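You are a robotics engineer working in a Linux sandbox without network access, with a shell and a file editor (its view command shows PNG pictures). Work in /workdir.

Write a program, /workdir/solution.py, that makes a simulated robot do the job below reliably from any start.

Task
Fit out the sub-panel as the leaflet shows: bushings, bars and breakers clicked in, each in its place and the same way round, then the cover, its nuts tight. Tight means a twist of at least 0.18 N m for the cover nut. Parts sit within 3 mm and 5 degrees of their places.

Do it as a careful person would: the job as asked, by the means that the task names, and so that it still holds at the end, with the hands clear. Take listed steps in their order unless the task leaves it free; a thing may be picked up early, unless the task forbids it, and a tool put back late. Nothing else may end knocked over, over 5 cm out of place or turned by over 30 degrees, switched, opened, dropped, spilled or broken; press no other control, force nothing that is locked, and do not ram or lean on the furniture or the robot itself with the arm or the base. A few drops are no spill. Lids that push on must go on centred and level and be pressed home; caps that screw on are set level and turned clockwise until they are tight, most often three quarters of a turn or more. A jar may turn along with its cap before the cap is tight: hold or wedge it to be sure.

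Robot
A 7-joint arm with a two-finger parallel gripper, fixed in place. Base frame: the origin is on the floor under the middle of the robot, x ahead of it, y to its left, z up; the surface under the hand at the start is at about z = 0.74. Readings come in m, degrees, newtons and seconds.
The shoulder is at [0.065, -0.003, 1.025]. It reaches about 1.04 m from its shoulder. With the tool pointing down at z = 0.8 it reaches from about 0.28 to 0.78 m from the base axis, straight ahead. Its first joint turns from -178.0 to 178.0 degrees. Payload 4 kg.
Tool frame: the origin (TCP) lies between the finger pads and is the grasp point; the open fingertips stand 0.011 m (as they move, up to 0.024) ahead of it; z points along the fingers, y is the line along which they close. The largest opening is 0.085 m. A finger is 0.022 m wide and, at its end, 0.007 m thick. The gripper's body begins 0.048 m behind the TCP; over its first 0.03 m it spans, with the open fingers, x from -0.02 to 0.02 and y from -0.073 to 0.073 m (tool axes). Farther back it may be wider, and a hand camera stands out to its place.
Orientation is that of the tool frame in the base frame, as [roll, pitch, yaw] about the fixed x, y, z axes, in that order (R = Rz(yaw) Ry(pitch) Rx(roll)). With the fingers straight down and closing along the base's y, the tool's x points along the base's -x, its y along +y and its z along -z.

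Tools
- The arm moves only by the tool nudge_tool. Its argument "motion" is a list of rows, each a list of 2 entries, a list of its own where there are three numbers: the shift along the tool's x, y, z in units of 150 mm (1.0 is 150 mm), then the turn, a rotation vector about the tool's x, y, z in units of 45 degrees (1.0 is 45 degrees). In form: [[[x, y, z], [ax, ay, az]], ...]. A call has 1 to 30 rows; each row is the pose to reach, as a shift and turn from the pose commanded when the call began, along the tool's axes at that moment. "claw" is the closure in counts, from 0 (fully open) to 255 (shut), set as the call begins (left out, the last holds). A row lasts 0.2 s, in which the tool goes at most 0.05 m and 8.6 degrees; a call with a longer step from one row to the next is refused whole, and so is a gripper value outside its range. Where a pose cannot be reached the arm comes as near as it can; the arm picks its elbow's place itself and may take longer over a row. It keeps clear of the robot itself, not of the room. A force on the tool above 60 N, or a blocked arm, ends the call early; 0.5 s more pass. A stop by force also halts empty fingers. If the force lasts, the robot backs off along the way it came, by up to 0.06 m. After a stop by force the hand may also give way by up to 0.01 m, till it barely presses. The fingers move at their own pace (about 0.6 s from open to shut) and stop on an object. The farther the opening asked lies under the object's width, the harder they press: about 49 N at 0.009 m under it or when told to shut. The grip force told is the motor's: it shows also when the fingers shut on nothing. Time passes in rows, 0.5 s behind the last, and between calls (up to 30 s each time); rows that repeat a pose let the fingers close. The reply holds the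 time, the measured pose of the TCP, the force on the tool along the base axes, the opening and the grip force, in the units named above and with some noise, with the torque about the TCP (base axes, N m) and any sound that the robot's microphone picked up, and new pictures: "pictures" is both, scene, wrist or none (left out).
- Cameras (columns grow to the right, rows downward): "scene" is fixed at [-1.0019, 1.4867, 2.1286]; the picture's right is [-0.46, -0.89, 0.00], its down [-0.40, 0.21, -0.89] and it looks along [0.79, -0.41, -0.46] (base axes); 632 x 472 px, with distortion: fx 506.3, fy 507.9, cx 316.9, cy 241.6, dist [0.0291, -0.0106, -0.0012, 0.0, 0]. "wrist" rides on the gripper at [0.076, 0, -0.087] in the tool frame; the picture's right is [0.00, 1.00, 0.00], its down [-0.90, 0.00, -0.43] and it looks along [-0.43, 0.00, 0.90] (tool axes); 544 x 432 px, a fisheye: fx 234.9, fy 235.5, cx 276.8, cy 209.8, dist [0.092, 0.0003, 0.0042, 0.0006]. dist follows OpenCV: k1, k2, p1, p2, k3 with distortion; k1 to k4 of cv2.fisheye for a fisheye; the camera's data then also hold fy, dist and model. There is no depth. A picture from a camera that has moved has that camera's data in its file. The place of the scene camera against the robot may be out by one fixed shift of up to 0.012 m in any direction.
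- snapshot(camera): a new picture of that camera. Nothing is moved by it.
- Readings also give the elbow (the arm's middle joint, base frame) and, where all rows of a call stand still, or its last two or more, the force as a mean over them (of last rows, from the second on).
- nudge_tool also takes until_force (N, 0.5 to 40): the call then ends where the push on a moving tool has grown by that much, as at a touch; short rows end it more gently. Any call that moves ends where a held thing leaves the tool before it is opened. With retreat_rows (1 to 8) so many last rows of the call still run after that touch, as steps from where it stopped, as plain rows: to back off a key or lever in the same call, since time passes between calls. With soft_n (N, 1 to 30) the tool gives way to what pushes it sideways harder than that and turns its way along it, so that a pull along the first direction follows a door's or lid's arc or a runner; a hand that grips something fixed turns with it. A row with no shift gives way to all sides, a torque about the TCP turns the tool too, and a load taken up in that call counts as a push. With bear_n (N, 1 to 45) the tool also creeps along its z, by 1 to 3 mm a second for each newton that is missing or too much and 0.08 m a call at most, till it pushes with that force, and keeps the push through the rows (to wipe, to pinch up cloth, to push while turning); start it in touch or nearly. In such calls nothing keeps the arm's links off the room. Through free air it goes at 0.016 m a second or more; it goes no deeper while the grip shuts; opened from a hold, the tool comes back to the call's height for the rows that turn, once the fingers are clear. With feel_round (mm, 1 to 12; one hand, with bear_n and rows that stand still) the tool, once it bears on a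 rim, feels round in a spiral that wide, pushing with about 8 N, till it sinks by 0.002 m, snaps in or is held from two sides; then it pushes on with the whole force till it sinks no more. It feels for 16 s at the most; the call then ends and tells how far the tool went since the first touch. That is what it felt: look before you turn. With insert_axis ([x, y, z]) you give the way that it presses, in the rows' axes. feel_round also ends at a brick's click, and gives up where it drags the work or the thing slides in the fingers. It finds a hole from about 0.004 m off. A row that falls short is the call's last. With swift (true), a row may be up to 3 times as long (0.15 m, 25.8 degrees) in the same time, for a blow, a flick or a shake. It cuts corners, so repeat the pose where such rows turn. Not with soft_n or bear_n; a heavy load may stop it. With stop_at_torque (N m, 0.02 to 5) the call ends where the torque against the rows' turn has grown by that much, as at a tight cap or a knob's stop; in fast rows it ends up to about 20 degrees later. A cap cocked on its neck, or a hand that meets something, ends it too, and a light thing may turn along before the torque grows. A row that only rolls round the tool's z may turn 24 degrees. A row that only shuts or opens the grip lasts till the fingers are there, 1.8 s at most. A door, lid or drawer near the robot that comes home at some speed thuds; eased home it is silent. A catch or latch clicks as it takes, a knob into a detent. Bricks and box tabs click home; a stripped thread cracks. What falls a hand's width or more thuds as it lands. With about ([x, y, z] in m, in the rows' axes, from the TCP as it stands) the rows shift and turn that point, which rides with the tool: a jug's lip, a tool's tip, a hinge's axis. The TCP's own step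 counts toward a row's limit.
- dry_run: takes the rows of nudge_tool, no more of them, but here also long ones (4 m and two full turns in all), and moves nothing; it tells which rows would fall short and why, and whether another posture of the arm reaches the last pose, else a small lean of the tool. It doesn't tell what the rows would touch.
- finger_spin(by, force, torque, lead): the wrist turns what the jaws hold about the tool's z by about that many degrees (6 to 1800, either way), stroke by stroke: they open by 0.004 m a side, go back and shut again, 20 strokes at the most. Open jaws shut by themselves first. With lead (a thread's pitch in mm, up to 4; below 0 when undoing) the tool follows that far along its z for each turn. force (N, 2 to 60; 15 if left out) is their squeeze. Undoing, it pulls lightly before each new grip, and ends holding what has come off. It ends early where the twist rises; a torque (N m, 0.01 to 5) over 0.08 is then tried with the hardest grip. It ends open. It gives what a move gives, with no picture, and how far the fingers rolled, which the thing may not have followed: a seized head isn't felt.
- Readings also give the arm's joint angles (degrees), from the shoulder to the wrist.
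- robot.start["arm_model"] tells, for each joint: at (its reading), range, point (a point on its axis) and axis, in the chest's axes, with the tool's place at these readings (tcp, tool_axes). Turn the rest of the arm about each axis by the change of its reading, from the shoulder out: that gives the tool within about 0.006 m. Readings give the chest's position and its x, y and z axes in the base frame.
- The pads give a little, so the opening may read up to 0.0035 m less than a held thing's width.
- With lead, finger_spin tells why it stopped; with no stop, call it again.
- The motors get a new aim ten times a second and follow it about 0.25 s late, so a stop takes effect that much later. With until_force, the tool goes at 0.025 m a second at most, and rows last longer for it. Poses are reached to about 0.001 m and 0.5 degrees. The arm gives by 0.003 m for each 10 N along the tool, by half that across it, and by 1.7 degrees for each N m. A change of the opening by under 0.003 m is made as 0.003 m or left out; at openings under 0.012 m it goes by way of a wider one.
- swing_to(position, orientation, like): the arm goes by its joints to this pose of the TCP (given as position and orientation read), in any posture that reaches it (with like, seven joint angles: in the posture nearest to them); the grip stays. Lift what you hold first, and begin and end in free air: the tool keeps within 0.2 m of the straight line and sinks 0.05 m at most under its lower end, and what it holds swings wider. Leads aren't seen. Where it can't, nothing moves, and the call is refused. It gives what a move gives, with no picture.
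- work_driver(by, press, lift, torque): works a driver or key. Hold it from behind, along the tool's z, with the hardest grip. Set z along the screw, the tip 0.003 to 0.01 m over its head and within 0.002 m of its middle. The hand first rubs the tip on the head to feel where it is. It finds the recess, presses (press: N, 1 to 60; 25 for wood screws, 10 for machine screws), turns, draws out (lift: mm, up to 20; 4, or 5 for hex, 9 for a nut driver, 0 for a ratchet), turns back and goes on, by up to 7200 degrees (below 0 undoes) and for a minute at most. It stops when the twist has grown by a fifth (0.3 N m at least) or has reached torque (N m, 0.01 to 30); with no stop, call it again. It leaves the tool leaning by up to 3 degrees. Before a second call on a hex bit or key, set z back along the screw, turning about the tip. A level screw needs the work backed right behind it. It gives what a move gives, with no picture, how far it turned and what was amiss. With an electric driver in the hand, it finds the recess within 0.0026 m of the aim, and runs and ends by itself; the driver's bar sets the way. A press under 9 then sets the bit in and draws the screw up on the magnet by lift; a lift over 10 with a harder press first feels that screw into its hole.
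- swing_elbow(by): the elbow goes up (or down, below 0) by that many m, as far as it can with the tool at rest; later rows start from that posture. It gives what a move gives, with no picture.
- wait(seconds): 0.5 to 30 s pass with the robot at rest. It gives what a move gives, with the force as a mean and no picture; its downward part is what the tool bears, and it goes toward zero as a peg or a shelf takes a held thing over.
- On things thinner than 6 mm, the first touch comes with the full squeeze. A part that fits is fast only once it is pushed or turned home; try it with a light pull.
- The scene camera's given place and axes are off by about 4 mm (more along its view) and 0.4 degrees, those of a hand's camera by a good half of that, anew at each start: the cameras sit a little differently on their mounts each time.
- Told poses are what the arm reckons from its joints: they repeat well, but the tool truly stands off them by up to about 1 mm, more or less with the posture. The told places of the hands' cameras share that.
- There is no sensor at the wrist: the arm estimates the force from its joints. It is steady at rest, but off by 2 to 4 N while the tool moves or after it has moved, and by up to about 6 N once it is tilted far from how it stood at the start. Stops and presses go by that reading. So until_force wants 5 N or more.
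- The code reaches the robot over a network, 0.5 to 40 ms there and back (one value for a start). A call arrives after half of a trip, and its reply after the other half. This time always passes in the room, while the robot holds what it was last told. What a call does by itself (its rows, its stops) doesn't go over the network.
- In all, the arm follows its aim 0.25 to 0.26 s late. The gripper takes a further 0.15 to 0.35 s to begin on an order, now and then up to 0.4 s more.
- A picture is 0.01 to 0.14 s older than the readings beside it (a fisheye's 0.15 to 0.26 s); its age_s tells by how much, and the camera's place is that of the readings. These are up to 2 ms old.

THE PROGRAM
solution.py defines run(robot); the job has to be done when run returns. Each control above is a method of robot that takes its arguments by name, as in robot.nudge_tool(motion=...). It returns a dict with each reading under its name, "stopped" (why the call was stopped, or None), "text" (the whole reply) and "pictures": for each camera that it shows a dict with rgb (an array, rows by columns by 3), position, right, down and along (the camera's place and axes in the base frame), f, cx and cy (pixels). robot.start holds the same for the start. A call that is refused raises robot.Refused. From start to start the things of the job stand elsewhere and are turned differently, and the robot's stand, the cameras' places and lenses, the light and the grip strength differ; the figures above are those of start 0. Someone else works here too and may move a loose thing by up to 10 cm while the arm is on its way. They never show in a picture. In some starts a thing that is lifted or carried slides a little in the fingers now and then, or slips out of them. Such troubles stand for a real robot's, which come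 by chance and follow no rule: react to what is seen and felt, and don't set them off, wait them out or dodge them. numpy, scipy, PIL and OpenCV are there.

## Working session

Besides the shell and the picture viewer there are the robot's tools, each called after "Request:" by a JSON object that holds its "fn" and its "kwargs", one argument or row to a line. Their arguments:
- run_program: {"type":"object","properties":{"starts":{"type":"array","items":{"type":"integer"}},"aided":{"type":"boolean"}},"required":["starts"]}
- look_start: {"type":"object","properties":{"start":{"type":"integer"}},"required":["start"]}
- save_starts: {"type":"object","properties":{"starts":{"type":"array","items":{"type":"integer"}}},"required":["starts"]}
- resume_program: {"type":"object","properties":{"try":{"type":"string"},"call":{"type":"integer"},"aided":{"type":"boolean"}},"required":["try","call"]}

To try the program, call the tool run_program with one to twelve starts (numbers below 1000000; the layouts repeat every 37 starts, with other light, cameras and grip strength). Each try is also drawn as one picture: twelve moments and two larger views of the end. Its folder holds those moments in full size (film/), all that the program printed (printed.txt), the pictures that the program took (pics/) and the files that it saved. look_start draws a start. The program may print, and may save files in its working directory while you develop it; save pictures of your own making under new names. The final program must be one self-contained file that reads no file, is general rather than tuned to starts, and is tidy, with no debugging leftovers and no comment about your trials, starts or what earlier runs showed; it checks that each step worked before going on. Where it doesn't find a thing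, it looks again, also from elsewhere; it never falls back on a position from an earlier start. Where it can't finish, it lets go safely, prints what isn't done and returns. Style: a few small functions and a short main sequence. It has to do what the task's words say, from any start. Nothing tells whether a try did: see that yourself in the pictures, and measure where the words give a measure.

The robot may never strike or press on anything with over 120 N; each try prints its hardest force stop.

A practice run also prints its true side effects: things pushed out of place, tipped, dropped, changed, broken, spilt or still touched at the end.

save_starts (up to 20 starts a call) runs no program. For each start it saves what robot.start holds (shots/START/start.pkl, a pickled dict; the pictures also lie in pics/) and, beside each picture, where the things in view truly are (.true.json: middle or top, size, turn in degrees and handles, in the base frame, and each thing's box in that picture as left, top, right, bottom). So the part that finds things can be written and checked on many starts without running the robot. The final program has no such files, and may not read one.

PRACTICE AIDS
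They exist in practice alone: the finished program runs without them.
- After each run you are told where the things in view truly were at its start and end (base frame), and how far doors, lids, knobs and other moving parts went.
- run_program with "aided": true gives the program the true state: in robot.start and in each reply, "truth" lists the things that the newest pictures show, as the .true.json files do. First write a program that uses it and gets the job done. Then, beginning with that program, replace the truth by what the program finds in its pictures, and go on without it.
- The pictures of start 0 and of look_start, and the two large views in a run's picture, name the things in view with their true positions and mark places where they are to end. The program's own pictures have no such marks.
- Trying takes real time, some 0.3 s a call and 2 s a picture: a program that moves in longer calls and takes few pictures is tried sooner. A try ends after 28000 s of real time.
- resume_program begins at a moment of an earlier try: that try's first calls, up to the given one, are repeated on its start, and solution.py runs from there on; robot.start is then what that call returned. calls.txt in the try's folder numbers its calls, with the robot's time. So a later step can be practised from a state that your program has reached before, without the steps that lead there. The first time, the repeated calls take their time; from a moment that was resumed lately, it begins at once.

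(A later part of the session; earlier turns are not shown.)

```bash
cd /workdir; cat src/f_plan.py
```

```text
# ---------------------------------------------------------------- room for the hand

def disc(radius):
    return cv2.getStructuringElement(cv2.MORPH_ELLIPSE, (2 * radius + 1,) * 2)


@functools.cache
def hand_points(width, play, spacing=(0.0075, 0.02, 0.032)):
    """Points on the hand as it stands open around that width, and the margin that each one needs."""
    opening, points, margins = min(width + play, OPEN), [], []
    for index, (block, widest) in enumerate(zip(hand_blocks(opening), hand_blocks(OPEN))):
        margin = 0 if index < 4 else 1 if index < 10 else 2
        sizes = norm(widest[[4, 2, 1]] - widest[0])
        shares = lattice(*[spread(0, 1, spacing[margin] / size) for size in sizes])
        shares = shares[(shares % 1 == 0).any(1), None]
        points.append(np.where(lattice(*[(False, True)] * 3), shares, 1 - shares).prod(-1) @ block)
        margins += [margin] * len(shares)
    return np.concatenate(points) + (tip_depth(width) - tip_depth(opening)) * Z, np.array(margins)


def footprints(things):
    """Points over the bench: where things stand, and the strip beside and behind the parts board where parts are laid."""
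    spans = {"parts board": lattice((-0.135, 0.26), (-0.15, 0.32), [0]), "cover board": SHAPES["cover board"].corners}
    return np.vstack([carry(thing.pose, spans.get(thing.kind, thing.shape.centre[None])) for thing in things])


class Terrain:
    """A height map of the things on the bench, also grown by ever wider margins."""
    CELL, CORNER, SIZE = 0.002, np.array([-0.5, -0.9], np.float32), (900, 1100)
    MARGINS = ((1, 0.001), (2, 0.002), (4, 0.004), (7, 0.01), (11, 0.018))

    def __init__(self, things, bench=None, misses=()):
        self.heights, self.bench, self.misses = np.full(self.SIZE, BENCH_Z, np.float32), bench, misses
        self.reserved = SHOULDER
        for thing in things:
            points = from_above(thing, 0.7 * self.CELL)[0]
            np.maximum.at(self.heights.ravel(), self.cells(points), points[:, 2])
        self.grown = np.array([cv2.dilate(self.heights, disc(cells)) + up for cells, up in self.MARGINS])

    def cells(self, points):
        return np.ravel_multi_index([((points[..., k] - self.CORNER[k]) / self.CELL).astype(int) for k in (0, 1)], self.SIZE, "clip")

    def above(self, points):
        """How far points are above the map."""
        return points[..., 2] - self.heights.take(self.cells(points))

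    def distrust(self, tools):
        """A cost for grasps like one that has just failed, and inf for those like two."""
        alike = [(norm((tools - miss)[:, :3, 3]) < 0.03) & (abs(tools[:, :3, 1] @ miss[:3, 1]) > 0.9) for miss in self.misses]
        return np.take([0, 4, np.inf], sum(alike), mode="clip")

    def room(self, tools, points, margins):
        """For each tool pose: by how many margins its points stay clear beyond those that they need, from -1 to 2."""
        if len(tools) > 1 and len(tools) * len(points) > 200000:
            return np.concatenate([self.room(half, points, margins) for half in np.array_split(tools, 2)])
        points = carry(tools.astype(np.float32), points.astype(np.float32))
        cells = self.cells(points) + margins * self.heights.size
        return sum((points[..., 2] > self.grown[more:].take(cells)).all(-1) for more in range(3)) - 1

    def free_spots(self, radius, near, count=6):
        """Level places well inside the bench's edge, with room for a thing of that radius and, if possible, the hand."""
        outline = cv2.convexHull(((self.bench[:, :2] - self.CORNER) / self.CELL).astype(np.int32)[:, ::-1])
        level = (cv2.morphologyEx(self.heights, cv2.MORPH_GRADIENT, disc(1)) < 1e-4) & (self.heights < BENCH_Z + 0.008)
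        inside, room = (cv2.distanceTransform(np.uint8(area), cv2.DIST_L2, 5) * self.CELL
                        for area in (cv2.fillConvexPoly(np.zeros(self.SIZE), outline, 1), level))
        places = lattice(*map(np.arange, self.SIZE)).reshape(*self.SIZE, 2) * self.CELL + self.CORNER
        off_middle = abs(norm(places - SHOULDER[:2]) - 0.54)
        score = 1 + np.minimum(room, 0.085) + 0.4 * np.minimum(inside, 0.09) - 0.1 * off_middle - 0.03 * norm(places - near[:2])
        score *= (room > radius + 0.004) & (inside > radius) & (off_middle < 0.18) & (norm(places - self.reserved[:2]) > 0.13)
        spots = []
        while len(spots) < count and score.any():
            cell = np.unravel_index(score.argmax(), score.shape)
            spots.append(shift(*places[cell], self.heights[cell]))
            score[norm(places - places[cell]) < 0.09] = 0
        return spots


def lean_into_reach(tools):
    """The tool poses, leaned about their origins so that the wrist has room to rise a little, and by how much."""
    toward = SHOULDER - 0.03 * Z - tools[:, :3, 3]
    span, back = norm(toward), -tools[:, :3, 2]
    allowed = np.arccos(np.clip((span ** 2 + HAND ** 2 - (FULL_REACH - 0.004) ** 2) / (2 * span * HAND), -1, 1))
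    angles = np.maximum(np.arccos(np.clip((unit(toward) * back).sum(1), -1, 1)) - allowed, 0)
    leaned = tools.copy()
    leaned[:, :3, :3] = Rotation.from_rotvec(unit(np.cross(back, toward)) * angles[:, None]).as_matrix() @ tools[:, :3, :3]
    return leaned, np.degrees(angles)


def way_out(tools):
    """The steepest direction in which the pads can slide off what is between them."""
    return unit(Z - tools[..., 2, 1, None] * tools[..., :3, 1])


def drawn_back(tools, distance):
    drawn = tools.copy()
    drawn[..., :3, 3] += distance * way_out(tools)
    return drawn


# ---------------------------------------------------------------- grasps

PLAY, TIGHT_PLAY = 0.0095, 0.0045
# Where each sort of thing can be taken: a block in millimetres, the axis along which the fingers close, and a cost.
HOLDS = {
    "breaker": [((12.1, 21, (53.5, 70)), 1, 0), ((12.1, 37.5, (10, 53.5)), 1, 1),
                ((12.1, 21, (10, 70)), 0, 0.3), ((9.6, 21, (0, 70)), 2, 1.5),
                ((12.1, (-37.5, -25), (10, 53.5)), 2, 1.5), ((12.1, (25, 37.5), (10, 55)), 2, 2)],
    "bar": [((37.5, 6, (0, 19.6)), 1, 0), ((37.5, 6, (0, 19.6)), 0, 0.5), ((33, 6, (0, 21.2)), 2, 1)],
    "bushing": [((4, 11.7, (13, 34.3)), 1, 0), ((7, 7, (1, 34.3)), 2, 2), ((4, 14.3, (9, 13)), 1, 2)],
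    "nut": [((4, 13, (5, 15)), 1, 0)],
    "cover": [((20, around(y, 4.8), (2, 22)), 1, 0) for y in (-45, 45)],
}


class Grasps:
    """The ways to hold a kind of thing: tool poses in its frame, widths, how poor each hold is and if it is central."""

    def __init__(self, kind):
        self.kind, found = kind, []
        for extents, axis, cost in HOLDS[kind.split()[-1]]:
            block = np.array(box("pale", *extents)[2]) / 1000
            if kind == "double breaker":
                block[0] += (-0.0125, 0.0125)
            found += self.on_block(block.mean(1), np.ptp(block, axis=1) / 2, axis, cost)
        self.tools, self.widths, self.flaws, self.central = map(np.array, zip(*found))

    def on_block(self, middle, half, axis, cost):
        shape, width = SHAPES[self.kind], round(2 * half[axis], 4)
        tip, hand, skin = tip_depth(width), hand_points(width, 0.002)[0], shape.creases()[:, 0]
        hand = hand[norm(hand) < 2 * shape.radius + 0.03]
        pad = lattice(np.arange(-0.0105, 0.011, 0.001), [0], tip - np.arange(0.0005, 0.035, 0.001))
        facing = np.eye(4)
        facing[:3, :3] = np.roll(np.eye(3), axis - 1, 0)
        for pitch in range(0, 360, 15):
            straight = shift(*middle) @ facing @ turn(Y, pitch)
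            across, _, along = half @ abs(straight[:3, :3])
            depths = np.geomspace(0.004, min(0.028, 2 * along + 0.002), 7 if pitch % 45 else 13)
            for aside, depth in lattice(max(across, 0.012) * np.array([0, -0.22, 0.22, -0.5, 0.5, -0.85, 0.85]), depths):
                tool = straight @ shift(aside, 0, depth - along - tip)
                touch = carry(tool, pad)
                touch = touch[(abs(touch - middle) <= half).all(1)]
                contact = len(touch) * 1e-6 / min(2.8 * np.delete(half, axis).prod(), 2.5e-4)
                if contact > 0.3 and np.ptp(touch[:, 0]) >= 0.006 * (self.kind in ROUND):
                    lever = norm(np.delete(touch.mean(0) - shape.centre, axis))
                    flaw = cost + 5 * max(1 - contact, 0) ** 2 + (lever / 0.04) ** 2 + abs(aside) / 0.03
                    central = axis < 2 and cost < 2 and abs(touch.mean(0)[1 - axis]) < 0.003
                    for held in (tool, tool @ turn(Z, 180)):
                        x, y, z = carry(inverse(held), skin).T
                        in_the_way = (abs(x) < 0.0115) & (abs(y) > width / 2 + 0.0008) & (abs(y) < width / 2 + 0.012) & (z < tip + 0.0005)
                        if not in_the_way.any() and shape.distance(carry(held, hand)).min() > 0.0008:
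                            misses = held @ np.array([shift(x, 0, 0.0015) for x in (-0.002, 0.002)])
                            yield held, width, flaw + (shape.distance(carry(misses, hand)).min() < 0), central

    def variants(self, pose):
        """The poses that look the same as this one."""
        if self.kind in ROUND:
            pose = pose @ turn(Z, np.degrees(np.arctan2(pose[2, 1], pose[2, 0])))
        step = 20 if self.kind in ROUND else 180 if "bar" in self.kind else 360
        return np.array([pose @ turn(Z, yaw) for yaw in range(0, 360, step)])

    def costs(self, pose, terrain, tilt_scale=40, leeway=1e-6, play=PLAY, slant=0.22):
        """What each grasp costs with the thing at that pose (inf where it cannot be made), and the tool's pose."""
        costs, best = np.full(len(self.tools), np.inf), np.zeros_like(self.tools)
        for variant, width in itertools.product(self.variants(pose), set(self.widths)):
            _, closing, pointing = (variant[2, :3] @ self.tools[:, :3, :3]).T
            at = np.flatnonzero((self.widths == width) & (pointing < -0.55) & (abs(closing) < slant))
            points, margins = hand_points(width, play)
            at = at[terrain.room(variant @ self.tools[at], points[::12], margins[::12]) >= 0]
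            if len(at):
                tools, leans = lean_into_reach(variant @ self.tools[at])
                able = reachable(tools) & (leans < leeway)
                at, tools, leans = at[able], tools[able], leans[able]
                backs = (0, 0.015, 0.04) if abs(closing[at]).max(initial=0) > 0.15 else (0,)
                room = np.min([terrain.room(drawn_back(tools, back), points, margins) for back in backs], 0)
                cost = np.array([np.inf, 2.5, 0.7, 0])[room + 1] + 4 * closing[at] ** 2
                cost += ((180 - lean(tools)) / tilt_scale) ** 2 + (leans / 3) ** 2
                better = cost < costs[at]
                costs[at[better]], best[at[better]] = cost[better], tools[better]
        return costs, best


grasps_for = functools.cache(Grasps)


# ---------------------------------------------------------------- from where a thing lies to where it belongs

REGRASP = 5


def placings(thing, rests, terrain):
    """Poses on free spots for a thing that rests in one of these ways."""
    poses = []
    for rest in rests:
        radius = norm(carry(rest, thing.shape.skin(0.01))[:, :2]).max()
        yaws = [0] if thing.kind in ROUND and abs(rest[2, 2]) > 0.999 else range(0, 360, 30)
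        poses += [spot @ turn(Z, yaw) @ rest for spot in terrain.free_spots(radius, thing.centre) for yaw in yaws]
    return poses


def stages(thing, terrain):
    """Poses in which a thing can be set down: upright or as it lies now, and in any way if it has tumbled."""
    rests = ways_to_rest(thing.kind, True)
    if lean(thing.pose) < 20:
        rests = rests[:1]
    elif thing.flat and lean(thing.pose) < 120:
        rests = [rests[0], max(rests, key=lambda rest: rest[2, :3] @ thing.pose[2, :3]) if "breaker" in thing.kind else rests[1]]
    return placings(thing, rests, terrain)


class Move:
    """The first move of the cheapest way to a goal or, with no goal, to any free spot."""

    def __init__(self, thing, goal, terrain):
        grasps, slant = grasps_for(thing.kind), 0.22 if thing.flat else 0.72
        (wide, starts), (tight, tight_starts) = (grasps.costs(thing.pose, terrain, 40, 14, play, slant) for play in (PLAY, TIGHT_PLAY))
        here = np.where(np.isfinite(wide), wide + terrain.distrust(starts), tight + terrain.distrust(tight_starts) + 3)
        direct, ends = grasps.costs(thing.pose if goal is None else goal, terrain, tilt_scale=14)
        direct = np.where(grasps.central & (goal is not None), direct, np.inf) + grasps.flaws
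        straight, staged = direct + (0 if thing.flat or thing.kind == "cover" else 30), np.full(len(here), np.inf)
        if np.isfinite(here).any() and (here + straight).min() >= REGRASP + direct.min() and (stops := stages(thing, terrain)):
            there = np.array([grasps.costs(pose, terrain)[0] for pose in stops])
            for _ in range(3):
                onward = REGRASP + (there + np.minimum(direct, staged)).min(1, keepdims=True)
                via = there + grasps.flaws + (0 if goal is None else onward)
                staged = via.min(0)
        total = here + np.minimum(straight, staged)
        best = total.argmin()
        self.cost, self.last = total[best], straight[best] <= staged[best]
        if not self.last:
            ends = grasps.costs(stops[via[:, best].argmin()], terrain)[1]
        self.grasp, self.width, self.put, self.doubt = grasps.tools[best], grasps.widths[best], ends[best], 0.004
        self.take, self.play = (starts[best], PLAY) if np.isfinite(wide[best]) else (tight_starts[best], TIGHT_PLAY)


def random_tools(points, count):
    """Tool poses near some of these points, turned any way about the vertical and leaning more or less."""
    turns = Rotation.from_euler("zyx", np.c_[RANDOM.uniform(0, 7, count), RANDOM.normal(0, 0.45, (count, 2))])
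    tools = np.tile(np.eye(4), (count, 1, 1))
    tools[:, :3, :3], tools[:, :3, 3] = turns.as_matrix() @ DOWN[:3, :3], RANDOM.normal(RANDOM.choice(points, count), 0.004)
    return tools


def pinches(tips, skin):
    """These poses of the fingertips, centred on the skin between their pads; the widths; and how poor each hold is."""
    x, y, z = np.moveaxis(carry(inverse(tips).astype(np.float32), skin), -1, 0)
    inner, pad, outer = ((abs(x) < 0.011 + more) & (z < more) for more in (-0.003, 0, 0.0015))
    (low, high), (lowest, highest) = ((y.min(1, where=held, initial=1), y.max(1, where=held, initial=-1)) for held in (inner, outer))
    touches = [pad & (abs(y - side[:, None]) < 0.001) for side in (low, high)]
    first, second = [np.c_[(x * touch).sum(1), (z * touch).sum(1)] / (touch.sum(1)[:, None] + 1e-9) for touch in touches]
    widths = np.ceil((highest - lowest) / 0.002) * 0.002
    taper, skew = (highest - lowest) - (high - low), norm(first - second) / (abs(widths) + 0.001)
    lever = norm((first + second) / 2 - np.c_[x.mean(1), z.mean(1)])
    sound = (taper < 0.005) & (skew < 0.35) & (widths > 0) & (widths < 0.078) & (z.min(1, where=abs(x) < 0.02, initial=0) > -0.04)
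    tips = tips.copy()
    tips[:, :3, 3] += tips[:, :3, 1] * (highest + lowest)[:, None] / 2
    return tips[sound], widths[sound], (taper / 0.001 + 4 * skew + lever / 0.03)[sound]


class Pinch:
    """Any grasp at all that gets a thing out of a tight spot, bred from random ones. The thing may turn in it."""

    def __init__(self, thing, terrain):
        self.cost, self.play = np.inf, TIGHT_PLAY
        skin = carry(thing.pose, thing.shape.skin(max(thing.shape.radius / 20, 0.002))).astype(np.float32)
        tips = random_tools(skin, 20000)
        for size in np.geomspace(1, 0.15, 14):
            tips, widths, costs = map(np.concatenate, zip(*[pinches(some, skin) for some in np.array_split(tips, 40)]))
            if not len(tips):
                return
            for width in set(widths):
                at = np.flatnonzero(widths == width)
                costs[at] += self.hindrance(tips[at] @ shift(z=-tip_depth(width)), width, terrain)
            best = np.argsort(costs)[:150]
            if costs[best[0]] < min(self.cost, 10):
                self.cost, self.width, self.doubt = costs[best[0]], widths[best[0]], 0.6 * widths[best[0]]
                self.take = tips[best[0]] @ shift(z=-tip_depth(self.width))
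                self.grasp = inverse(grasps_for(thing.kind).variants(thing.pose)[0]) @ self.take
            changes = np.array([twist(step) for step in RANDOM.normal(0, size, (1200, 6)) * np.repeat((0.004, 10), 3)])
            tips = np.concatenate([tips[best], RANDOM.choice(tips[best], len(changes)) @ changes])

    @staticmethod
    def hindrance(tools, width, terrain):
        """A small cost for tool poses with little room around them; over 10 for those that cannot be taken."""
        points, margins = hand_points(width, 0.002, (0.004, 0.006, 0.012))
        costs = 100.0 * ~reachable(tools) + (180 - lean(tools)) / 60 + terrain.distrust(tools)
        for part in np.array_split(np.flatnonzero(costs < 100), len(tools) // 50 + 1):
            way = np.float32([drawn_back(tools[part], back) for back in (0, 0.015, 0.04)])
            clashes = (terrain.above(carry(way, np.float32(points))) < 0.0005).sum((0, 2))
            costs[part] += 10 * (clashes > 0) + 0.05 * clashes
        clear = np.flatnonzero(costs < 10)
        costs[clear] += np.take([2, 0.7, 0.2, 0], terrain.room(tools[clear], points, margins // 2) + 1)
        return costs


def way_to_drag(thing, terrain):
    """A tool pose with the shut fingertips on top of a thing, and the step by which they pull it toward open space."""
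    skin, (points, margins) = carry(thing.pose, thing.shape.skin(0.004)), hand_points(0, 0)
    tools = random_tools(from_above(thing, 0.002)[0], 4000)
    tools[:, 2, 3] -= Terrain([thing]).above(carry(tools, points[margins == 0])).min(1)
    tips = tools[:, :3, 3] + tip_depth(0) * tools[:, :3, 2]
    tools = tools[np.argsort(norm(tips - thing.centre) / thing.shape.radius + (180 - lean(tools)) / 60)[:2000]]
    tools = tools[reachable(tools) & (terrain.room(tools, points, margins // 2) >= 0)][:300]

    def cost(step):
        blocked = np.mean([terrain.above(skin + share * step) < -0.002 for share in spread(0, 1, 0.004 / norm(step))], 1).max()
        takes = blocked < 0.1 and grasps_for(thing.kind).costs(shift(*step) @ thing.pose, terrain, 40, 14, TIGHT_PLAY, 0.72)[0].min() < 9
        return 10 * blocked + 3 * (not takes) + 10 * abs(norm(step) - 0.03) + RANDOM.random()

    for step in sorted((length * heading(side) for length in (0.015, 0.03, 0.06, 0.12) for side in range(0, 360, 15)), key=cost):
        ways = [shift(*share * step) @ tools for share in spread(0, 1, 0.005 / norm(step))]
        free = np.all([terrain.room(way, points, margins // 2) >= 0 for way in ways] + [reachable(ways[-1])], 0)
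        if free.any():
            return tools[free.argmax()], step
    raise Trouble(f"the {thing.kind} cannot be reached")
```

```bash
cd /workdir; cat src/g_world.py
```

```text
# ---------------------------------------------------------------- moving about and looking

SAFE_Z = BENCH_Z + 0.105
BREAKERS = ["double breaker"] + 2 * list(TWINS)
SMALL_PARTS = ["ground bar", "neutral bar"] + 3 * ["bushing"]
NUTS = 4 * ["nut"]


def aimed(eye, target, roll):
    """The tool pose that puts the camera at the eye, with the target a little above the middle of its picture."""
    along, camera = unit(target - eye), shift(*eye)
    right = unit(np.cross(heading(roll), along))
    camera[:3, :3] = np.transpose([right, np.cross(along, right), along])
    return camera @ turn(X, -12) @ inverse(CAMERA)


def on_bench(pose):
    return shift(*pose[:2, 3], BENCH_Z) @ turn(Z, np.degrees(np.arctan2(pose[1, 0], pose[0, 0])))


class Workplace:
    """The arm, and what is known of the things on the bench."""

    def __init__(self, robot):
        self.arm, self.things, self.bench = Arm(robot), [], None
        self.can, self.fitted, self.misses = None, {}, []
        self.held, self.grasp, self.width, self.origin = None, None, 0, None
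        self.leads, self.overviews = {}, itertools.cycle((0, -1, 1))

    def others(self, *left_out):
        return [thing for thing in self.things if thing not in left_out and thing is not self.held]

    def loose(self):
        return [thing for thing in self.others(self.can, *self.fitted) if thing.kind not in FURNITURE]

    def missing(self, kinds):
        return list((Counter(kinds) - Counter(thing.kind for thing in self.things)).elements())

    def terrain(self, *left_out):
        return Terrain(self.others(*left_out), self.bench, self.misses)

    def place_can(self, pose):
        self.can.pose = pose
        for thing, seat in self.fitted.items():
            thing.pose = pose @ seat

    def seat(self, thing, seat, fast):
        self.fitted[thing], thing.pose, thing.fast = seat, self.can.pose @ seat, fast

    def unseat(self, thing, reason):
        """Count a part as loose again, so that it is looked for and taken anew."""
        del self.fitted[thing]
        raise Trouble(f"the {thing.kind} {reason}")

    def panel(self):
        """The can with all that is fitted in it, as one thing."""
        solids = [solid for thing, seat in self.fitted.items() for solid in thing.shape.shifted(seat[:3, 3])]
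        return Thing("can", on_bench(self.can.pose), Shape(*self.can.shape.solids, *solids))

    def in_can(self, thing):
        return (abs(carry(inverse(self.can.pose), thing.centre[None])[0, :2]) < (0.125, 0.11)).all()

    # ---- moving

    def outline(self):
        """Points on the hand and on what it holds, in the tool frame, and the margins that they need."""
        points, margins = hand_points(0, OPEN)
        if self.held:
            load = carry(inverse(self.grasp), self.held.shape.skin(self.held.shape.radius / 8))
            points, margins = np.vstack([points, load]), np.r_[margins, np.ones(len(load), int)]
        return points, margins

    def raised(self, tool):
        """The pose, lifted till the hand and its load are above all but the leaflet, and above a part that is lost."""
        things = self.others() + [leads[0] for leads in self.leads.values() if leads]
        tops = [carry(thing.pose, thing.shape.corners)[:, 2].max() + 0.013 for thing in things if thing.kind != "leaflet"]
        return within_reach(shift(z=max(max([SAFE_Z] + tops) - carry(tool, self.outline()[0])[:, 2].min(), 0)) @ tool)

    def climb(self, height):
        if height > 0.002:
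            self.arm.follow([within_reach(shift(z=z) @ self.arm.aim) for z in spread(0, height, 0.015)[1:]])

    def rise(self):
        self.climb((self.raised(self.arm.aim) - self.arm.aim)[2, 3])

    def stand_back(self):
        """Go to an easy posture, high above the bench, from wherever the arm has got to."""
        note("  stand back", self.arm.reading["joint angles"])  #dbg
        with suppress(Trouble):
            self.climb(1.0 - self.arm.aim[2, 3])
        side = np.degrees(np.arctan2(*(self.arm.pose[:3, 3] - SHOULDER)[1::-1]))
        self.arm.swing(shift(*SHOULDER) @ turn(Z, side) @ shift(0.5, 0, 0) @ turn(Z, 180) @ DOWN)

    def lowered(self, way):
        """The way, brought down as far as there is room, so that a load has not far to fall."""
        terrain = Terrain(self.others() + [Thing("cover", self.can.pose @ shift(z=0.07))])
        points = carry(np.array(way), self.outline()[0])
        spare = np.maximum((points[..., 2] - terrain.grown[-1].take(terrain.cells(points))).min(1) - 0.006, 0)
        steps = np.arange(len(way))
        spare = (ndimage.minimum_filter1d(spare, 3, mode="nearest") + 0.03 * abs(steps - steps[:, None])).min(1)
        return [shift(z=-down) @ pose for down, pose in zip(spare, way)]

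    def travel(self, goal):
        """Go up, and across to stand above the goal; nearer to the robot if something is in the way."""
        arm, terrain = self.arm, self.terrain()
        if not self.held:
            self.rise()
        if arm.straighten() > 0.17 and not self.held:
            self.stand_back()
        ends = [self.raised(arm.aim), self.raised(goal)]
        for back in (0, 0.04, 0.08, 0.15):
            inner = [shift(*(-back * unit(wrist_of(end)[:2]))) @ end for end in ends]
            way = [self.raised(pose) for pose in by_joints(*inner)]
            if terrain.room(np.array(way), *self.outline()).min() >= 0:
                way = ends[:1] + (between(ends[0], inner[0]) + way + between(inner[1], ends[1]) if back else way)
                way = self.lowered(way) if self.held else way
                self.climb((way[0] - arm.aim)[2, 3])
                return arm.follow(way[1:])
        raise Trouble("there is no free way")

    def sink(self, goal, up=Z, slack=0.0025):
        if self.arm.sink(goal, up) > slack:
            raise Trouble("the hand met something on its way down")

    # ---- looking

    def look(self):
        """Take a picture; gives a view of the surroundings and one that also shows what the hand holds."""
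        self.arm.stay(pictures="wrist")
        picture, tool = self.arm.reading["pictures"]["wrist"], self.arm.pose
        hand = [carry(tool, block) for block in hand_blocks(self.arm.opening)[:-2]]
        solids = zip(self.held.shape.low, self.held.shape.high) if self.held else []
        load = [carry(tool @ inverse(self.grasp), 1.0 * lattice(*zip(low, high))) for low, high in solids]
        return View(picture, hand + load), View(picture, hand)

    def look_at(self, target, count, distance, subject=None, variety=0.0):
        """Views of a spot from several sides."""
        sides = [Z] + [turn(heading(side), tilt)[:3, 2] for tilt in (20, 35, 50) for side in range(0, 360, 30)]
        spots, costs = target + lattice(*[(-0.01, 0.01)] * 2, [0.005]), []
        for side in sides:
            offsets = spots - target - distance * side
            hidden = backdrop(self.others(subject), target + distance * side, unit(offsets))[0] < norm(offsets) - 0.015
            costs += [3 * hidden.mean() + 2 * (1 - side[2]) + variety * RANDOM.random()] * 8
        tools = np.array([self.raised(aimed(target + distance * side, target, roll)) for side in sides for roll in range(0, 360, 45)])
        able = reachable(tools) & (lean(tools) > 125) & (self.terrain().room(tools, *self.outline()) > 0)
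        sights = unit((tools @ CAMERA)[:, :3, 3] - target)
        costs = np.where(able, costs, np.inf) + 10 * norm((tools @ CAMERA)[:, :3, 3] - target - distance * np.repeat(sides, 8, 0))
        views = []
        while len(views) < count and able.any():
            best = (costs + abs(joints_for(tools) - joints_for(self.arm.aim[None])).max(1) / 150).argmin()
            self.travel(tools[best])
            views.append(self.look()[0])
            costs += 2.5 * np.maximum(1 - norm(sights - sights[best]) / 0.8, 0)
            costs += 0.5 * np.maximum(tools[:, :3, 0] @ tools[best, :3, 0], 0)
        return views

    def over_bench(self, thing):
        """Whether a thing is among the others, rather than on the robot or beyond the bench."""
        if self.bench is None:
            return True
        known = np.vstack([self.bench] + [carry(other.pose, other.shape.corners) for other in self.things])
        outline = cv2.convexHull(known[:, :2].astype(np.float32))
        return cv2.pointPolygonTest(outline, thing.centre[:2].tolist(), True) > -0.1 and norm(thing.centre[:2]) > 0.25

    def add(self, kinds, views, middle, reach, hints=(), fallen=None):
        """Look for such things in the views, and keep those that are found."""
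        found = discover(kinds, views, self.others(), middle, reach, hints, fallen) if kinds and views else []
        if fallen: dump_search(self, kinds, views, middle, reach, hints, fallen)  #dbg
        found = [thing for thing in found if self.over_bench(thing)]
        self.things += found
        for thing in found:
            if not freedom(thing) and thing.kind != "leaflet":
                lay_flat(thing, views, self.others(thing))
            note("  found", thing.kind, thing.centre * 1000, "lean", lean(thing.pose), thing.flat, "share", fit(Thing(thing.kind, thing.pose), views, self.others(thing), (2,)), "gain", np.divide(*evidence(thing, views, self.others(thing))))  #dbg
        return found

    def need(self, kind, views, middle, reach):
        if not self.add([kind], views, middle, reach):
            raise Trouble(f"the {kind} was not found")
        return self.things[-1]

    def overview(self):
        """Views of the whole bench, from other places each time."""
        arm, views = self.arm, []
        arm.follow([within_reach(shift(z=max(1.12 - arm.pose[2, 3], 0)) @ arm.pose)])
        for side in np.array([85, 50, 15, -20, -45]) + 8 * next(self.overviews):
            with suppress(Trouble):
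                arm.swing(aimed(SHOULDER + 0.54 * heading(side) + 0.195 * Z, SHOULDER + 0.66 * heading(side) - 0.285 * Z, side + 180))
                views.append(self.look()[0])
        return views

    def survey(self):
        """Find the can, set the camera right on it, and find all the rest."""
        self.things, View.mount = [], np.eye(4)
        views, middle = self.overview(), np.array([0.4, 0.25, BENCH_Z])
        self.can = self.need("can", views, middle, 0.75)
        self.need("leaflet", views, middle, 0.75)
        close = self.look_at(self.can.centre, 6, 0.22, self.can)
        calibrate(self.can, views + close)
        share = fit(self.can, close, reaches=(2,), slack=SLIDING)
        note("mount", off(View.mount, np.eye(4)), share, self.can.pose[:3, 3] * 1000)  #dbg
        if share < 0.3:
            raise Trouble("the can does not stand as it first seemed to")
        cover = self.need("cover", views, middle, 0.75).centre
        parts = np.median([thing.centre for thing in discover(BREAKERS, views, self.things, middle, 0.75)] or [middle], 0)
        close = self.look_at(parts, 7, 0.29)
        for kinds in (BREAKERS, SMALL_PARTS):
            self.add(kinds, close, parts, 0.33)
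        self.need("parts board", views + close, parts, 0.33)
        close = self.look_at(cover - 0.08 * unit(cover - SHOULDER), 3, 0.3)
        self.need("cover board", views + close, cover, 0.4)
        self.add(NUTS, close, cover, 0.35)
        self.bench = footprints(self.things)
        return True

    def find_can(self):
        """Look for the can around the place where it was."""
        views, others, panel = self.look_at(self.can.centre, 4, 0.3, self.can), self.others(self.can, *self.fitted), self.panel()
        guesses = [panel] + Survey(views, others, panel.centre, 0.35, 0.01).guesses("can", np.eye(4), 2)
        guesses = [Thing("can", on_bench(guess.pose) @ turn(Z, flip), panel.shape) for guess in guesses for flip in (0, 180)]
        shares = {guess: fit(guess, views, others, (8, 5, 3, 2), SLIDING) for guess in guesses if gap(guess.pose, panel.pose)[1] < 90}
        note("  find can", list(shares.values()))  #dbg
        if max(shares.values()) > 0.3:
            self.place_can(max(shares, key=shares.get).pose)

    def areas(self):
        return [thing for kind in ("parts board", "can", "cover board") for thing in self.things if thing.kind == kind]

    def refresh(self, views):
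        """Follow the can and the boards where the views show that they have been pushed a little."""
        for area in self.areas():
            whole, others = self.panel() if area is self.can else area, self.others(area, *self.fitted)
            if sum(len(visible_edges(whole, view, others)[0]) for view in views) < 300:
                continue
            share = fit(Thing(area.kind, whole.pose, whole.shape), views, others, (2,), (1e-3, 1e-3, 1e-6, 1e-3, 1e-3, 0.2))
            steps = lattice(*[(-0.018, 0, 0.018)] * 2, [0]) if share < 0.45 else np.zeros((1, 3))
            guesses = [Thing(area.kind, shift(*step) @ whole.pose, whole.shape) for step in steps]
            shares = {guess: fit(guess, views, others, (8, 5, 3, 2), SLIDING) for guess in guesses}
            best = max(shares, key=shares.get)
            note("  refresh", area.kind, share, shares[best], off(best.pose, whole.pose))  #dbg
            if shares[best] > max(1.25 * share, 0.25):
                area.pose = best.pose
        self.place_can(self.can.pose)

    def lose(self, thing):
        """Give up a thing's place; the search for it will begin right under it."""
        self.things = [other for other in self.things if other is not thing]
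        thing.pose = shift(z=-max(self.terrain().above(carry(thing.pose, thing.shape.skin(0.01))).min(), 0)) @ thing.pose
        self.leads[thing.kind] = [thing] + self.areas()

    def find(self, kind):
        """The handiest loose thing of that kind. Any that are not accounted for are first looked for all over the bench."""
        group = next((kinds for kinds in (BREAKERS, SMALL_PARTS, NUTS) if kind in kinds), [kind])
        leads = self.leads.setdefault(kind, self.areas())
        while leads and kind in self.missing(group):
            note("  search", kind, leads[0].centre * 1000)  #dbg
            views, lead = self.look_at(leads[0].centre, 5, 0.27, variety=0.5), leads.pop(0)
            self.refresh(views)
            self.add(self.missing(group), views, lead.centre, 0.33, [lead] * (lead.kind == kind), kind)
        known = [thing for thing in self.loose() if thing.kind == kind]
        if not known:
            del self.leads[kind]
            raise Trouble(f"no {kind} was found")
        return known[0] if len(known) == 1 else min(known, key=lambda thing: (
            not self.in_can(thing), 5 * (lean(thing.pose) > 45) + grasps_for(kind).costs(thing.pose, self.terrain(thing), leeway=14)[0].min()))

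    def inspect(self, thing):
        """Look closely at a thing and its neighbours; gives the thing as it is found now, or None."""
        middle, askew = thing.centre, not thing.flat and (thing.kind != "cover" or self.in_can(thing))
        views = self.look_at(middle, 4 if askew else 2, max(0.2, 1.5 * thing.shape.radius), thing, 0.5 * askew)
        gone = [thing]
        for other in self.loose():
            if other is not thing and norm(other.centre - middle) < 0.17:
                gain, size = evidence(other, views, self.others(other))
                if gain < 0.05 * size and size > other.shape.radius ** 2:
                    note("  gone", other.kind, gain / size)  #dbg
                    gone.append(other)
        self.things = [other for other in self.things if other not in gone]
        reach = 0.12 + thing.shape.radius + 0.1 * (len(gone) > 1)
        found = self.add([other.kind for other in gone], views, middle, reach, [thing], thing.kind if askew else None)
        found = min((other for other in found if other.kind == thing.kind), key=lambda other: norm(other.centre - middle), default=None)
        if found: note("  inspected", off(found.pose, thing.pose))  #dbg
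        if not found and not askew:
            self.lose(thing)
        return self.inspect(found) if found and thing.flat and not found.flat else found
def dump_search(work, kinds, views, middle, reach, hints, fallen):  #dbg
    import pickle  #dbg
    pickle.dump((kinds, [vars(v) for v in views], View.mount, [(t.kind, t.pose) for t in work.others()], middle, reach, [(t.kind, t.pose) for t in hints], fallen), open(f"search{work.arm.calls:04}.pkl", "wb"))  #dbg
```

```bash
cd /workdir; cat src/h_hands.py src/z_job.py
```

```text
# ---------------------------------------------------------------- taking and putting

def take(work, thing, move):
    """Take a thing as planned, after a last look at it from just above; false if it is stuck in the can."""
    arm = work.arm
    thing.pose = min(grasps_for(thing.kind).variants(thing.pose), key=lambda pose: gap(pose @ move.grasp, move.take)[1])
    above = drawn_back(move.take, 0.03 + 0.04 * abs(move.take[2, 1]))
    work.travel(above)
    arm.grip(move.width + move.play)
    work.sink(above)
    seen = Thing(thing.kind, thing.pose)
    yaw_slack = 1e-3 if thing.kind in ROUND and abs(thing.pose[2, 2]) > 0.7 else 2
    share = fit(seen, work.look()[:1], work.others(thing), slack=(0.002, 0.002, 0.0002, 0.1, 0.1, yaw_slack))
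    note("  hover", share, off(seen.pose, thing.pose))  #dbg
    if share < 0.15 or norm(seen.centre - thing.centre) > 0.003:
        raise Trouble(f"the {thing.kind} is not where it was")
    tool, thing.pose = seen.pose @ inverse(thing.pose) @ move.take, seen.pose
    work.misses.append(tool)
    work.sink(tool, way_out(tool))
    miss = inverse(thing.pose @ move.grasp) @ arm.pose
    arm.grip(0)
    note("  grip", arm.opening * 1000, move.width * 1000, off(arm.pose, tool))  #dbg
    if abs(arm.opening - move.width) > move.doubt:
        raise Trouble(f"the fingers did not close on the {thing.kind}")
    work.grasp = move.grasp @ shift(miss[0, 3], 0, miss[2, 3]) @ turn(Y, rotation_of(miss)[1])
    work.held, work.width, work.origin = thing, min(move.width, arm.opening + 0.002), thing.pose
    if work.in_can(thing) and not draw_out(work, tool):
        return False
    work.misses.clear()
    work.climb(0.03 * (not work.in_can(thing)))
    return True


def draw_out(work, tool):
    """Pull the held thing gently up out of the can; if it resists, let go of it again and give false."""
    arm = work.arm
    height = max(work.can.pose[2, 3] + 0.075 - carry(work.held.pose, work.held.shape.corners)[:, 2].min(), 0.015)
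    arm.send([within_reach(shift(z=z) @ arm.aim) for z in spread(0, height, height / 25)[1:]], until_force=12)
    note("  pull", arm.force, arm.reading["stopped"])  #dbg
    if not arm.reading["stopped"]:
        return True
    arm.sink(tool)
    let_go(work)
    work.rise()
    return False


def dump(work, view, tag):  #dbg
    import pickle  #dbg
    picture = work.arm.reading["pictures"]["wrist"]  #dbg
    pickle.dump((tag, picture, View.mount, work.arm.pose, work.arm.opening, work.held.kind, work.grasp, work.held.flat, [(t.kind, t.pose) for t in work.others()]), open(f"hold{work.arm.calls:04}.pkl", "wb"))  #dbg
def check_hold(work, view):
    """See whether the thing sits in the fingers as it was taken, or else how it does."""
    thing, tool = work.held, work.arm.pose
    dump(work, view, "check")  #dbg
    thing.pose = tool @ inverse(work.grasp)
    near, slid = Thing(thing.kind, thing.pose), Thing(thing.kind, thing.pose)
    share = fit(near, [view], work.others(), (2,), (0.0003, 0.0003, 0.0003, 0.2, 0.2, 0.2), tool)
    best = fit(slid, [view], work.others(), (12, 6, 3, 2), (0.003, 0.0003, 0.003, 0.4, 4, 0.4), tool)
    note("  hold", share, best, off(inverse(tool) @ slid.pose, inverse(work.grasp)))  #dbg
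    if best < 0.15:
        raise Trouble(f"the {thing.kind} has shifted in the fingers")
    if best > 1.3 * share or not thing.flat or thing.kind == "cover":
        work.grasp = inverse(slid.pose) @ tool


def let_go(work):
    arm = work.arm
    work.held.pose = arm.pose @ inverse(work.grasp)
    arm.grip(work.width + PLAY)
    work.held = None


def put_down(work, pose):
    """Set the held thing down in that pose."""
    work.travel(pose @ work.grasp)
    check_hold(work, work.look()[1])
    work.sink(pose @ work.grasp, slack=0.005)
    note("  put", off(work.arm.pose @ inverse(work.grasp), pose), work.arm.force)  #dbg
    work.held.flat = True
    let_go(work)
    work.rise()


def set_aside(work):
    """Set the held thing on a free spot, squarely if the grasp allows; or else back where it came from."""
    thing, terrain = work.held, work.terrain()
    as_taken = resting(thing.kind, shift(*-work.origin[:3, 3]) @ work.origin)
    choices = [placings(thing, rests, terrain) * (thing.kind != "cover") for rests in (ways_to_rest(thing.kind, True), [as_taken])]
    tools = np.array(choices[0] + choices[1] + [work.origin]) @ work.grasp
    room = terrain.room(tools, *hand_points(work.width, PLAY))
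    costs = np.where(reachable(tools) & (room >= 0) & (lean(tools) > 124), (180 - lean(tools)) / 40 - room, 20)
    costs[len(choices[0]):] += 4
    costs[-1] = 19
    work.travel(tools[costs.argmin()])
    work.arm.sink(tools[costs.argmin()])
    let_go(work)
    thing.flat = False
    work.rise()


def drag(work, thing):
    """Pull a thing that cannot be taken a little way, under the fingertips."""
    arm, (tool, step) = work.arm, way_to_drag(thing, work.terrain(thing))
    note(" drag", thing.kind, step * 1000, 180 - lean(tool))  #dbg
    work.travel(tool)
    arm.grip(0)
    work.sink(tool, slack=0.005)
    arm.bear(6, 6)
    arm.send(between(arm.aim, shift(*step) @ arm.aim, 0.005), free=False, until_force=15)
    work.rise()
    thing.pose, thing.flat = shift(*(step / 2)) @ thing.pose, False
    work.misses.clear()


# ---------------------------------------------------------------- seating

# How far above its seat each sort of part first meets the rim of its place, and how far once it has entered.
ENTRY = {"bushing": (0.0095, 0.0022), "bar": (0.006, 0.0022), "breaker": (0.0095, 0.0022), "cover": (0.0125, 0), "nut": (0.0105, 0.006)}


def check_can(work, views):
    """See where the can stands as the arm reckons in this posture."""
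    panel = work.panel()
    share = fit(panel, views, work.others(work.can, *work.fitted), slack=(0.002, 0.002, 0.001, 0.15, 0.15, 0.7))
    note("  can", share, off(panel.pose, work.can.pose))  #dbg
    if share < 0.2 or gap(panel.pose, work.can.pose)[0] > 0.005:
        raise CanMoved("the can is not where it was")
    work.place_can(panel.pose)


def height_over(work, seat):
    """How far the held thing is above its seat."""
    return (work.arm.pose @ inverse(work.grasp) - work.can.pose @ seat)[2, 3]


def hover(work, seat):
    """Hold the thing just above the rim of its place."""
    arm, thing, views = work.arm, work.held, []
    above = shift(z=ENTRY[thing.kind.split()[-1]][0] + 0.003) @ seat
    aside = shift(x=0.007 * (thing.kind in TWINS))
    work.travel(work.can.pose @ aside @ above @ work.grasp)
    for low in (False, True):
        if low:
            work.sink(work.can.pose @ aside @ above @ work.grasp)
        around, near = work.look()
        views.append(around)
        check_hold(work, near)
        check_can(work, views)
    arm.align(work.can.pose @ above @ work.grasp, carry(inverse(work.grasp), thing.shape.corners[::2]))
    note("  aligned", off(arm.pose @ inverse(work.grasp), work.can.pose @ seat))  #dbg


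def enter(work, seat):
    """Let the held thing sink into its place, feeling round for it where it lands on the rim."""
    arm, (rim, entered) = work.arm, ENTRY[work.held.kind.split()[-1]]
    for _ in range(2):
        hover(work, seat)
        arm.sounds = ""
        arm.bear(8, 10)
        note("  entered", off(arm.pose @ inverse(work.grasp), work.can.pose @ seat), arm.force)  #dbg
        if height_over(work, seat) > (rim + entered) / 2:
            arm.bear(14, 6)
            note("  pushed", off(arm.pose @ inverse(work.grasp), work.can.pose @ seat), arm.force)  #dbg
        if height_over(work, seat) > (rim + entered) / 2:
            arm.bear(10, 4, feel_round=3)
            note("  felt", off(arm.pose @ inverse(work.grasp), work.can.pose @ seat), arm.force)  #dbg
        if height_over(work, seat) < (rim + entered) / 2 or "snap" in arm.sounds:
            return
        ease(arm)
    raise Trouble(f"the {work.held.kind} did not go into its place")


def ease(arm):
    """Take the push off."""
    for _ in range(3):
        arm.bear(2, 8)
        if arm.force[2] < 6:
            break


def press(arm, forces, lowest):
    """Push down ever harder till something snaps or the hand has come down that far; true if it snapped."""
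    for newtons in forces:
        if "snap" in arm.sounds or arm.pose[2, 3] < lowest:
            break
        if newtons > 45:
            arm.send([shift(z=-0.0025) @ arm.aim] * 3, free=False)
        else:
            arm.bear(newtons, 10)
        note("  press", newtons, (arm.pose[2, 3] - lowest) * 1000, arm.force, arm.sounds)  #dbg
    ease(arm)
    return "snap" in arm.sounds


def insert(work, seat):
    """Bring the held part into its seat, press it if it is to click in, and let go."""
    arm, thing = work.arm, work.held
    enter(work, seat)
    forces = () if thing.kind in ("cover", "nut") else (22, 32, 42)
    snapped = press(arm, forces, arm.pose[2, 3] - height_over(work, seat) - 0.003)
    note("  pressed", snapped, off(arm.pose @ inverse(work.grasp), work.can.pose @ seat), arm.force)  #dbg
    let_go(work)
    work.seat(thing, seat, snapped and bool(forces))
    work.rise()


def press_home(work, thing):
    """Push a part home with the fingertips: a breaker on its shoulders, others on their top."""
    opening, top = (0.047, 0.055) if "breaker" in thing.kind else (0, thing.shape.high[:, 2].max())
    tools = thing.pose @ shift(z=top + 0.008 + tip_depth(opening)) @ np.array([DOWN, turn(Z, 180) @ DOWN])
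    tools = lean_into_reach(tools)[0]
    tool = tools[abs(joints_for(tools)[:, 6]).argmin()]
    work.travel(tool)
    check_can(work, work.look()[:1])
    work.arm.grip(opening)
    work.arm.sounds = ""
    snapped = work.arm.sink(tool) < 0.004 and press(work.arm, (15, 30, 45, 45, 50, 55), tool[2, 3] - 0.016)
    work.rise()
    if not snapped:
        work.unseat(thing, "did not click in")


def check_cover(work, cover):
    """See that the cover lies flat on the can, with the studs in its holes."""
    seen, views = Thing("cover", cover.pose), work.look_at(cover.centre, 2, 0.25, cover)
    share = fit(seen, views, work.others(cover))
    note("  cover", share, off(seen.pose, cover.pose))  #dbg
    if share < 0.25 or norm(carry(seen.pose - cover.pose, cover.shape.corners)).max() > 0.005:
        work.unseat(cover, "does not lie flat on the can")


# ---------------------------------------------------------------- nuts

PITCH, NUT_WIDTH, TWIST = 0.001, 0.026, 0.3


def stroke_about(stud, terrain):
    """Tool poses about a stud, clockwise and down with the thread: a long stroke with the hand as upright as may be."""
    strokes = []
    for tilt in sorted(range(-35, 36, 5), key=abs):
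        depth = (0.0085 - 0.011 * np.sin(np.radians(abs(tilt)))) / np.cos(np.radians(tilt))
        grasp = shift(z=0.012) @ turn(Y, tilt) @ DOWN @ shift(z=depth - tip_depth(NUT_WIDTH))
        tools = np.array([turn(Z, -yaw) @ grasp for yaw in range(0, 720, 8)])
        able = reachable(stud @ tools) & (terrain.room(stud @ tools, *hand_points(NUT_WIDTH, PLAY)) >= 0)
        for (part,) in ndimage.find_objects(ndimage.label(able)[0]):
            spare = max(part.stop - part.start - 30, 0) // 2
            strokes.append((min(part.stop - part.start, 16) - abs(tilt) / 3, tools[part][spare:spare + 30]))
    if not strokes:
        raise Trouble("the stud is out of reach")
    return np.array([shift(z=-PITCH * 8 * k / 360) @ tool for k, tool in enumerate(max(strokes, key=lambda s: s[0])[1])])


def nut_height(work, nut, views):
    """Find a nut on its stud in the views; gives how far it is above its seat."""
    share = fit(nut, views, work.others(nut), (6, 3, 2), (0.001, 0.001, 0.003, 1e-3, 1e-3, 1e-3))
    offset = (nut.pose - work.can.pose @ work.fitted[nut])[:3, 3]
    note("  nut", share, offset * 1000, np.divide(*evidence(nut, views, work.others(nut))))  #dbg
    if share < 0.2 or norm(offset[:2]) > 0.004:
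        work.unseat(nut, "is not on its stud")
    return offset[2]


def tighten(work, nut):
    """Turn a nut down its stud stroke by stroke, till it is seen to be down and twice resists at once."""
    arm, stud = work.arm, work.can.pose @ work.fitted[nut]
    stroke = stroke_about(stud, work.terrain(nut))
    note("  stroke", len(stroke) * 8 - 8, "tilt", 180 - lean(stroke[0]), "r", norm(stud[:2, 3] - SHOULDER[:2]), "call", arm.calls)  #dbg
    work.travel(stud @ stroke[0])
    arm.grip(NUT_WIDTH + PLAY)
    views = work.look()[:1]
    check_can(work, views)
    nut.pose = shift(z=0.004) @ nut.pose
    height, stud = nut_height(work, nut, views), work.can.pose @ work.fitted[nut]
    work.sink(stud @ stroke[0])
    total, unseen, firm = 0, 360, 0
    while firm < 3:
        arm.grip(0)
        if abs(arm.opening - NUT_WIDTH) > 0.004:
            raise Trouble("the fingers did not close on the nut")
        arm.send(stud @ stroke, free=False, stop_at_torque=TWIST)
        stopped, row = arm.reading["stopped"], np.argmin([gap(arm.pose, tool)[1] for tool in stud @ stroke])
        note("  turn", row * 8, arm.force, arm.reading["torque"][2], arm.opening * 1000, off(arm.pose, stud @ stroke[row]))  #dbg
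        arm.grip(NUT_WIDTH + PLAY)
        total, unseen = total + 8 * max(row, 10), unseen + 8 * row
        views = work.look()[:1] if stopped or unseen > 600 else []
        arm.follow(list(stud @ stroke[row::-1]))
        if views:
            height = nut_height(work, nut, views + work.look()[:1])
            stud[:2, 3], unseen = nut.pose[:2, 3], 0
            if height > max(0.01 - PITCH * total / 360, 0.0025):
                work.unseat(nut, "does not follow its thread")
        firm = firm + 1 if stopped and height < 0.0015 and (row < 5 or not firm) else 0
        if total > 4000:
            raise Trouble("the nut did not get tight")
    work.rise()


# ---------------------------------------------------------------- the job

# The leaflet's steps: what goes where, in millimetres in the can's frame, and what makes it fast.
STEPS = (
    [("bushing", (x, SOCKET_Y, 12), press_home) for x in SOCKET_X]
    + [("ground bar", (HOLDER_X, HOLDER_Y, 30), press_home), ("neutral bar", (-HOLDER_X, HOLDER_Y, 30), press_home)]
    + [("double breaker", (SLOT_X[:2].mean(), 0, 12), press_home)]
    + [(f"{kind} breaker", (x, 0, 12), press_home)
       for kind, x in zip(("lighting", "arc fault", "outlet", "lighting", "outlet", "arc fault"), SLOT_X[2:])]
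    + [("cover", (0, 0, 70), check_cover)]
    + [("nut", (x, y, 72), tighten) for x, y in STUDS])


def clear_around(work, thing):
    """Move the nearest neighbour of a thing out of the way; true if there was one that could be moved."""
    for other in sorted(work.loose(), key=lambda other: norm(other.centre - thing.centre)):
        near = norm(other.centre - thing.centre) < 0.12 and work.in_can(other) == work.in_can(thing)
        if near and other is not thing and other.kind != "cover" and other in work.things and (other := work.inspect(other)):
            terrain = work.terrain(other)
            terrain.reserved = thing.centre
            move = Move(other, None, terrain)
            note(" park", other.kind, move.cost)  #dbg
            if np.isfinite(move.cost) and take(work, other, move):
                put_down(work, move.put @ inverse(move.grasp))
                return True
    return False


def rescue(work, thing):
    """Get a thing out of a tight spot: with whatever grasp there is room for, or else by dragging."""
    pinch = Pinch(thing, work.terrain(thing))
    note(" pinch", pinch.cost, getattr(pinch, "width", 0))  #dbg
    if not np.isfinite(pinch.cost):
        drag(work, thing)
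    elif take(work, thing, pinch):
        set_aside(work)


def bring(work, kind, seat):
    """Bring a part one move nearer to its seat."""
    thing = work.inspect(work.find(kind))
    if not thing:
        return
    can = on_bench(work.can.pose)
    move = Move(thing, can @ seat, work.terrain(thing))
    note(" move", kind, "call", work.arm.calls, "t", work.arm.reading["t"], "cost", move.cost, move.last, "w", move.width * 1000, "tilt", 180 - lean(move.take), 180 - lean(move.put), move.play * 1000, move.put[:3, 3] * 1000)  #dbg
    if not np.isfinite(move.cost):
        if not clear_around(work, thing):
            rescue(work, thing)
    elif not take(work, thing, move):
        if gap(thing.pose, can @ seat)[0] > 0.008:
            raise Trouble(f"the {kind} is stuck")
        work.seat(thing, seat, kind != "nut")
    elif move.last:
        insert(work, inverse(can) @ move.put @ inverse(move.grasp))
    else:
        put_down(work, move.put @ inverse(move.grasp))


def advance(work, kind, place, fasten):
    """Do the next thing that a step needs; true once its part is fast in its seat."""
    seat = shift(*np.divide(place, 1000))
    thing = next((thing for thing, other in work.fitted.items() if gap(other, seat)[0] < 0.001), None)
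    if not thing:
        bring(work, kind, seat)
    elif not thing.fast:
        fasten(work, thing)
        thing.fast = True
    return bool(thing)


def recover(work, trouble=None):
    """After a mishap: stop pushing, set down what the hand still holds, and lift the hand clear."""
    arm = work.arm
    arm.stay(4)
    if arm.force[2] > 8:
        ease(arm)
    if work.held and arm.opening < work.width - 0.005:
        note("  lost", work.held.kind, arm.pose[:3, 3] * 1000)  #dbg
        work.held.pose = arm.pose @ inverse(work.grasp)
        work.lose(work.held)
        work.held = None
    if not work.held:
        arm.grip(max(arm.opening + 0.008, 0.02))
    if isinstance(trouble, FellShort):
        work.stand_back()
    work.rise()
    if isinstance(trouble, CanMoved):
        work.find_can()
    if work.held:
        set_aside(work)


def persist(work, tries, action, *arguments):
    """Repeat an action till it is done, recovering from mishaps on the way."""
    trouble, troubles = None, Counter()
    for _ in range(tries):
        try:
            if trouble:
                recover(work, trouble)
                trouble = None
            if action(work, *arguments):
                return
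        except Trouble as error:
            note(f"TROUBLE call {work.arm.calls}: {error}")  #dbg
            trouble = error
            troubles[str(error)] += 1
            if troubles[str(error)] > 6:
                break
    raise trouble or Trouble("too many moves were needed")


def withdraw(work):
    """Empty the hand and take it well clear of the work."""
    for _ in range(3):
        with suppress(Trouble):
            recover(work)
            return work.arm.follow([within_reach(shift(z=0.08) @ work.arm.aim)])


def run(robot):
    work, left = Workplace(robot), list(STEPS)
    try:
        if "RESUME" in globals(): left = resume(work)  #dbg
        if "RESUME" in globals(): work.survey, Workplace.survey = None, lambda work: True  #dbg
        persist(work, 3, Workplace.survey)
        while left:
            if "QUICK" in globals() and len(left) == 4: left = [max(left, key=lambda s: norm(carry(work.can.pose, np.divide([s[1]], 1000))[0, :2]))]  #dbg
            keep(work, STEPS.index(left[0]))  #dbg
            persist(work, 30, advance, *left[0])
            left.pop(0)
        note("DONE call", work.arm.calls, "t", work.arm.reading["t"])  #dbg
    except Trouble as trouble:
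        print(f"Stopped: {trouble}. Not done: {', '.join(kind for kind, _, _ in left)}.")
    withdraw(work)
def keep(work, step):  #dbg
    import pickle  #dbg
    note("STEP", step, "call", work.arm.calls, "t", work.arm.reading["t"])  #dbg
    pickle.dump((View.mount, [(t.kind, t.pose, work.fitted.get(t)) for t in work.things], work.bench, work.arm.calls), open(f"state{step}.pkl", "wb"))  #dbg
def resume(work):  #dbg
    import pickle  #dbg
    View.mount, things, work.bench, work.arm.calls = pickle.load(open(RESUME[0], "rb"))  #dbg
    work.things = [Thing(k, p) for k, p, _ in things]  #dbg
    work.can = work.things[0]  #dbg
    work.fitted = {t: s for t, (_, _, s) in zip(work.things, things) if s is not None}  #dbg
    for t in work.fitted: t.fast = True  #dbg
    return STEPS[RESUME[1]:]  #dbg
```

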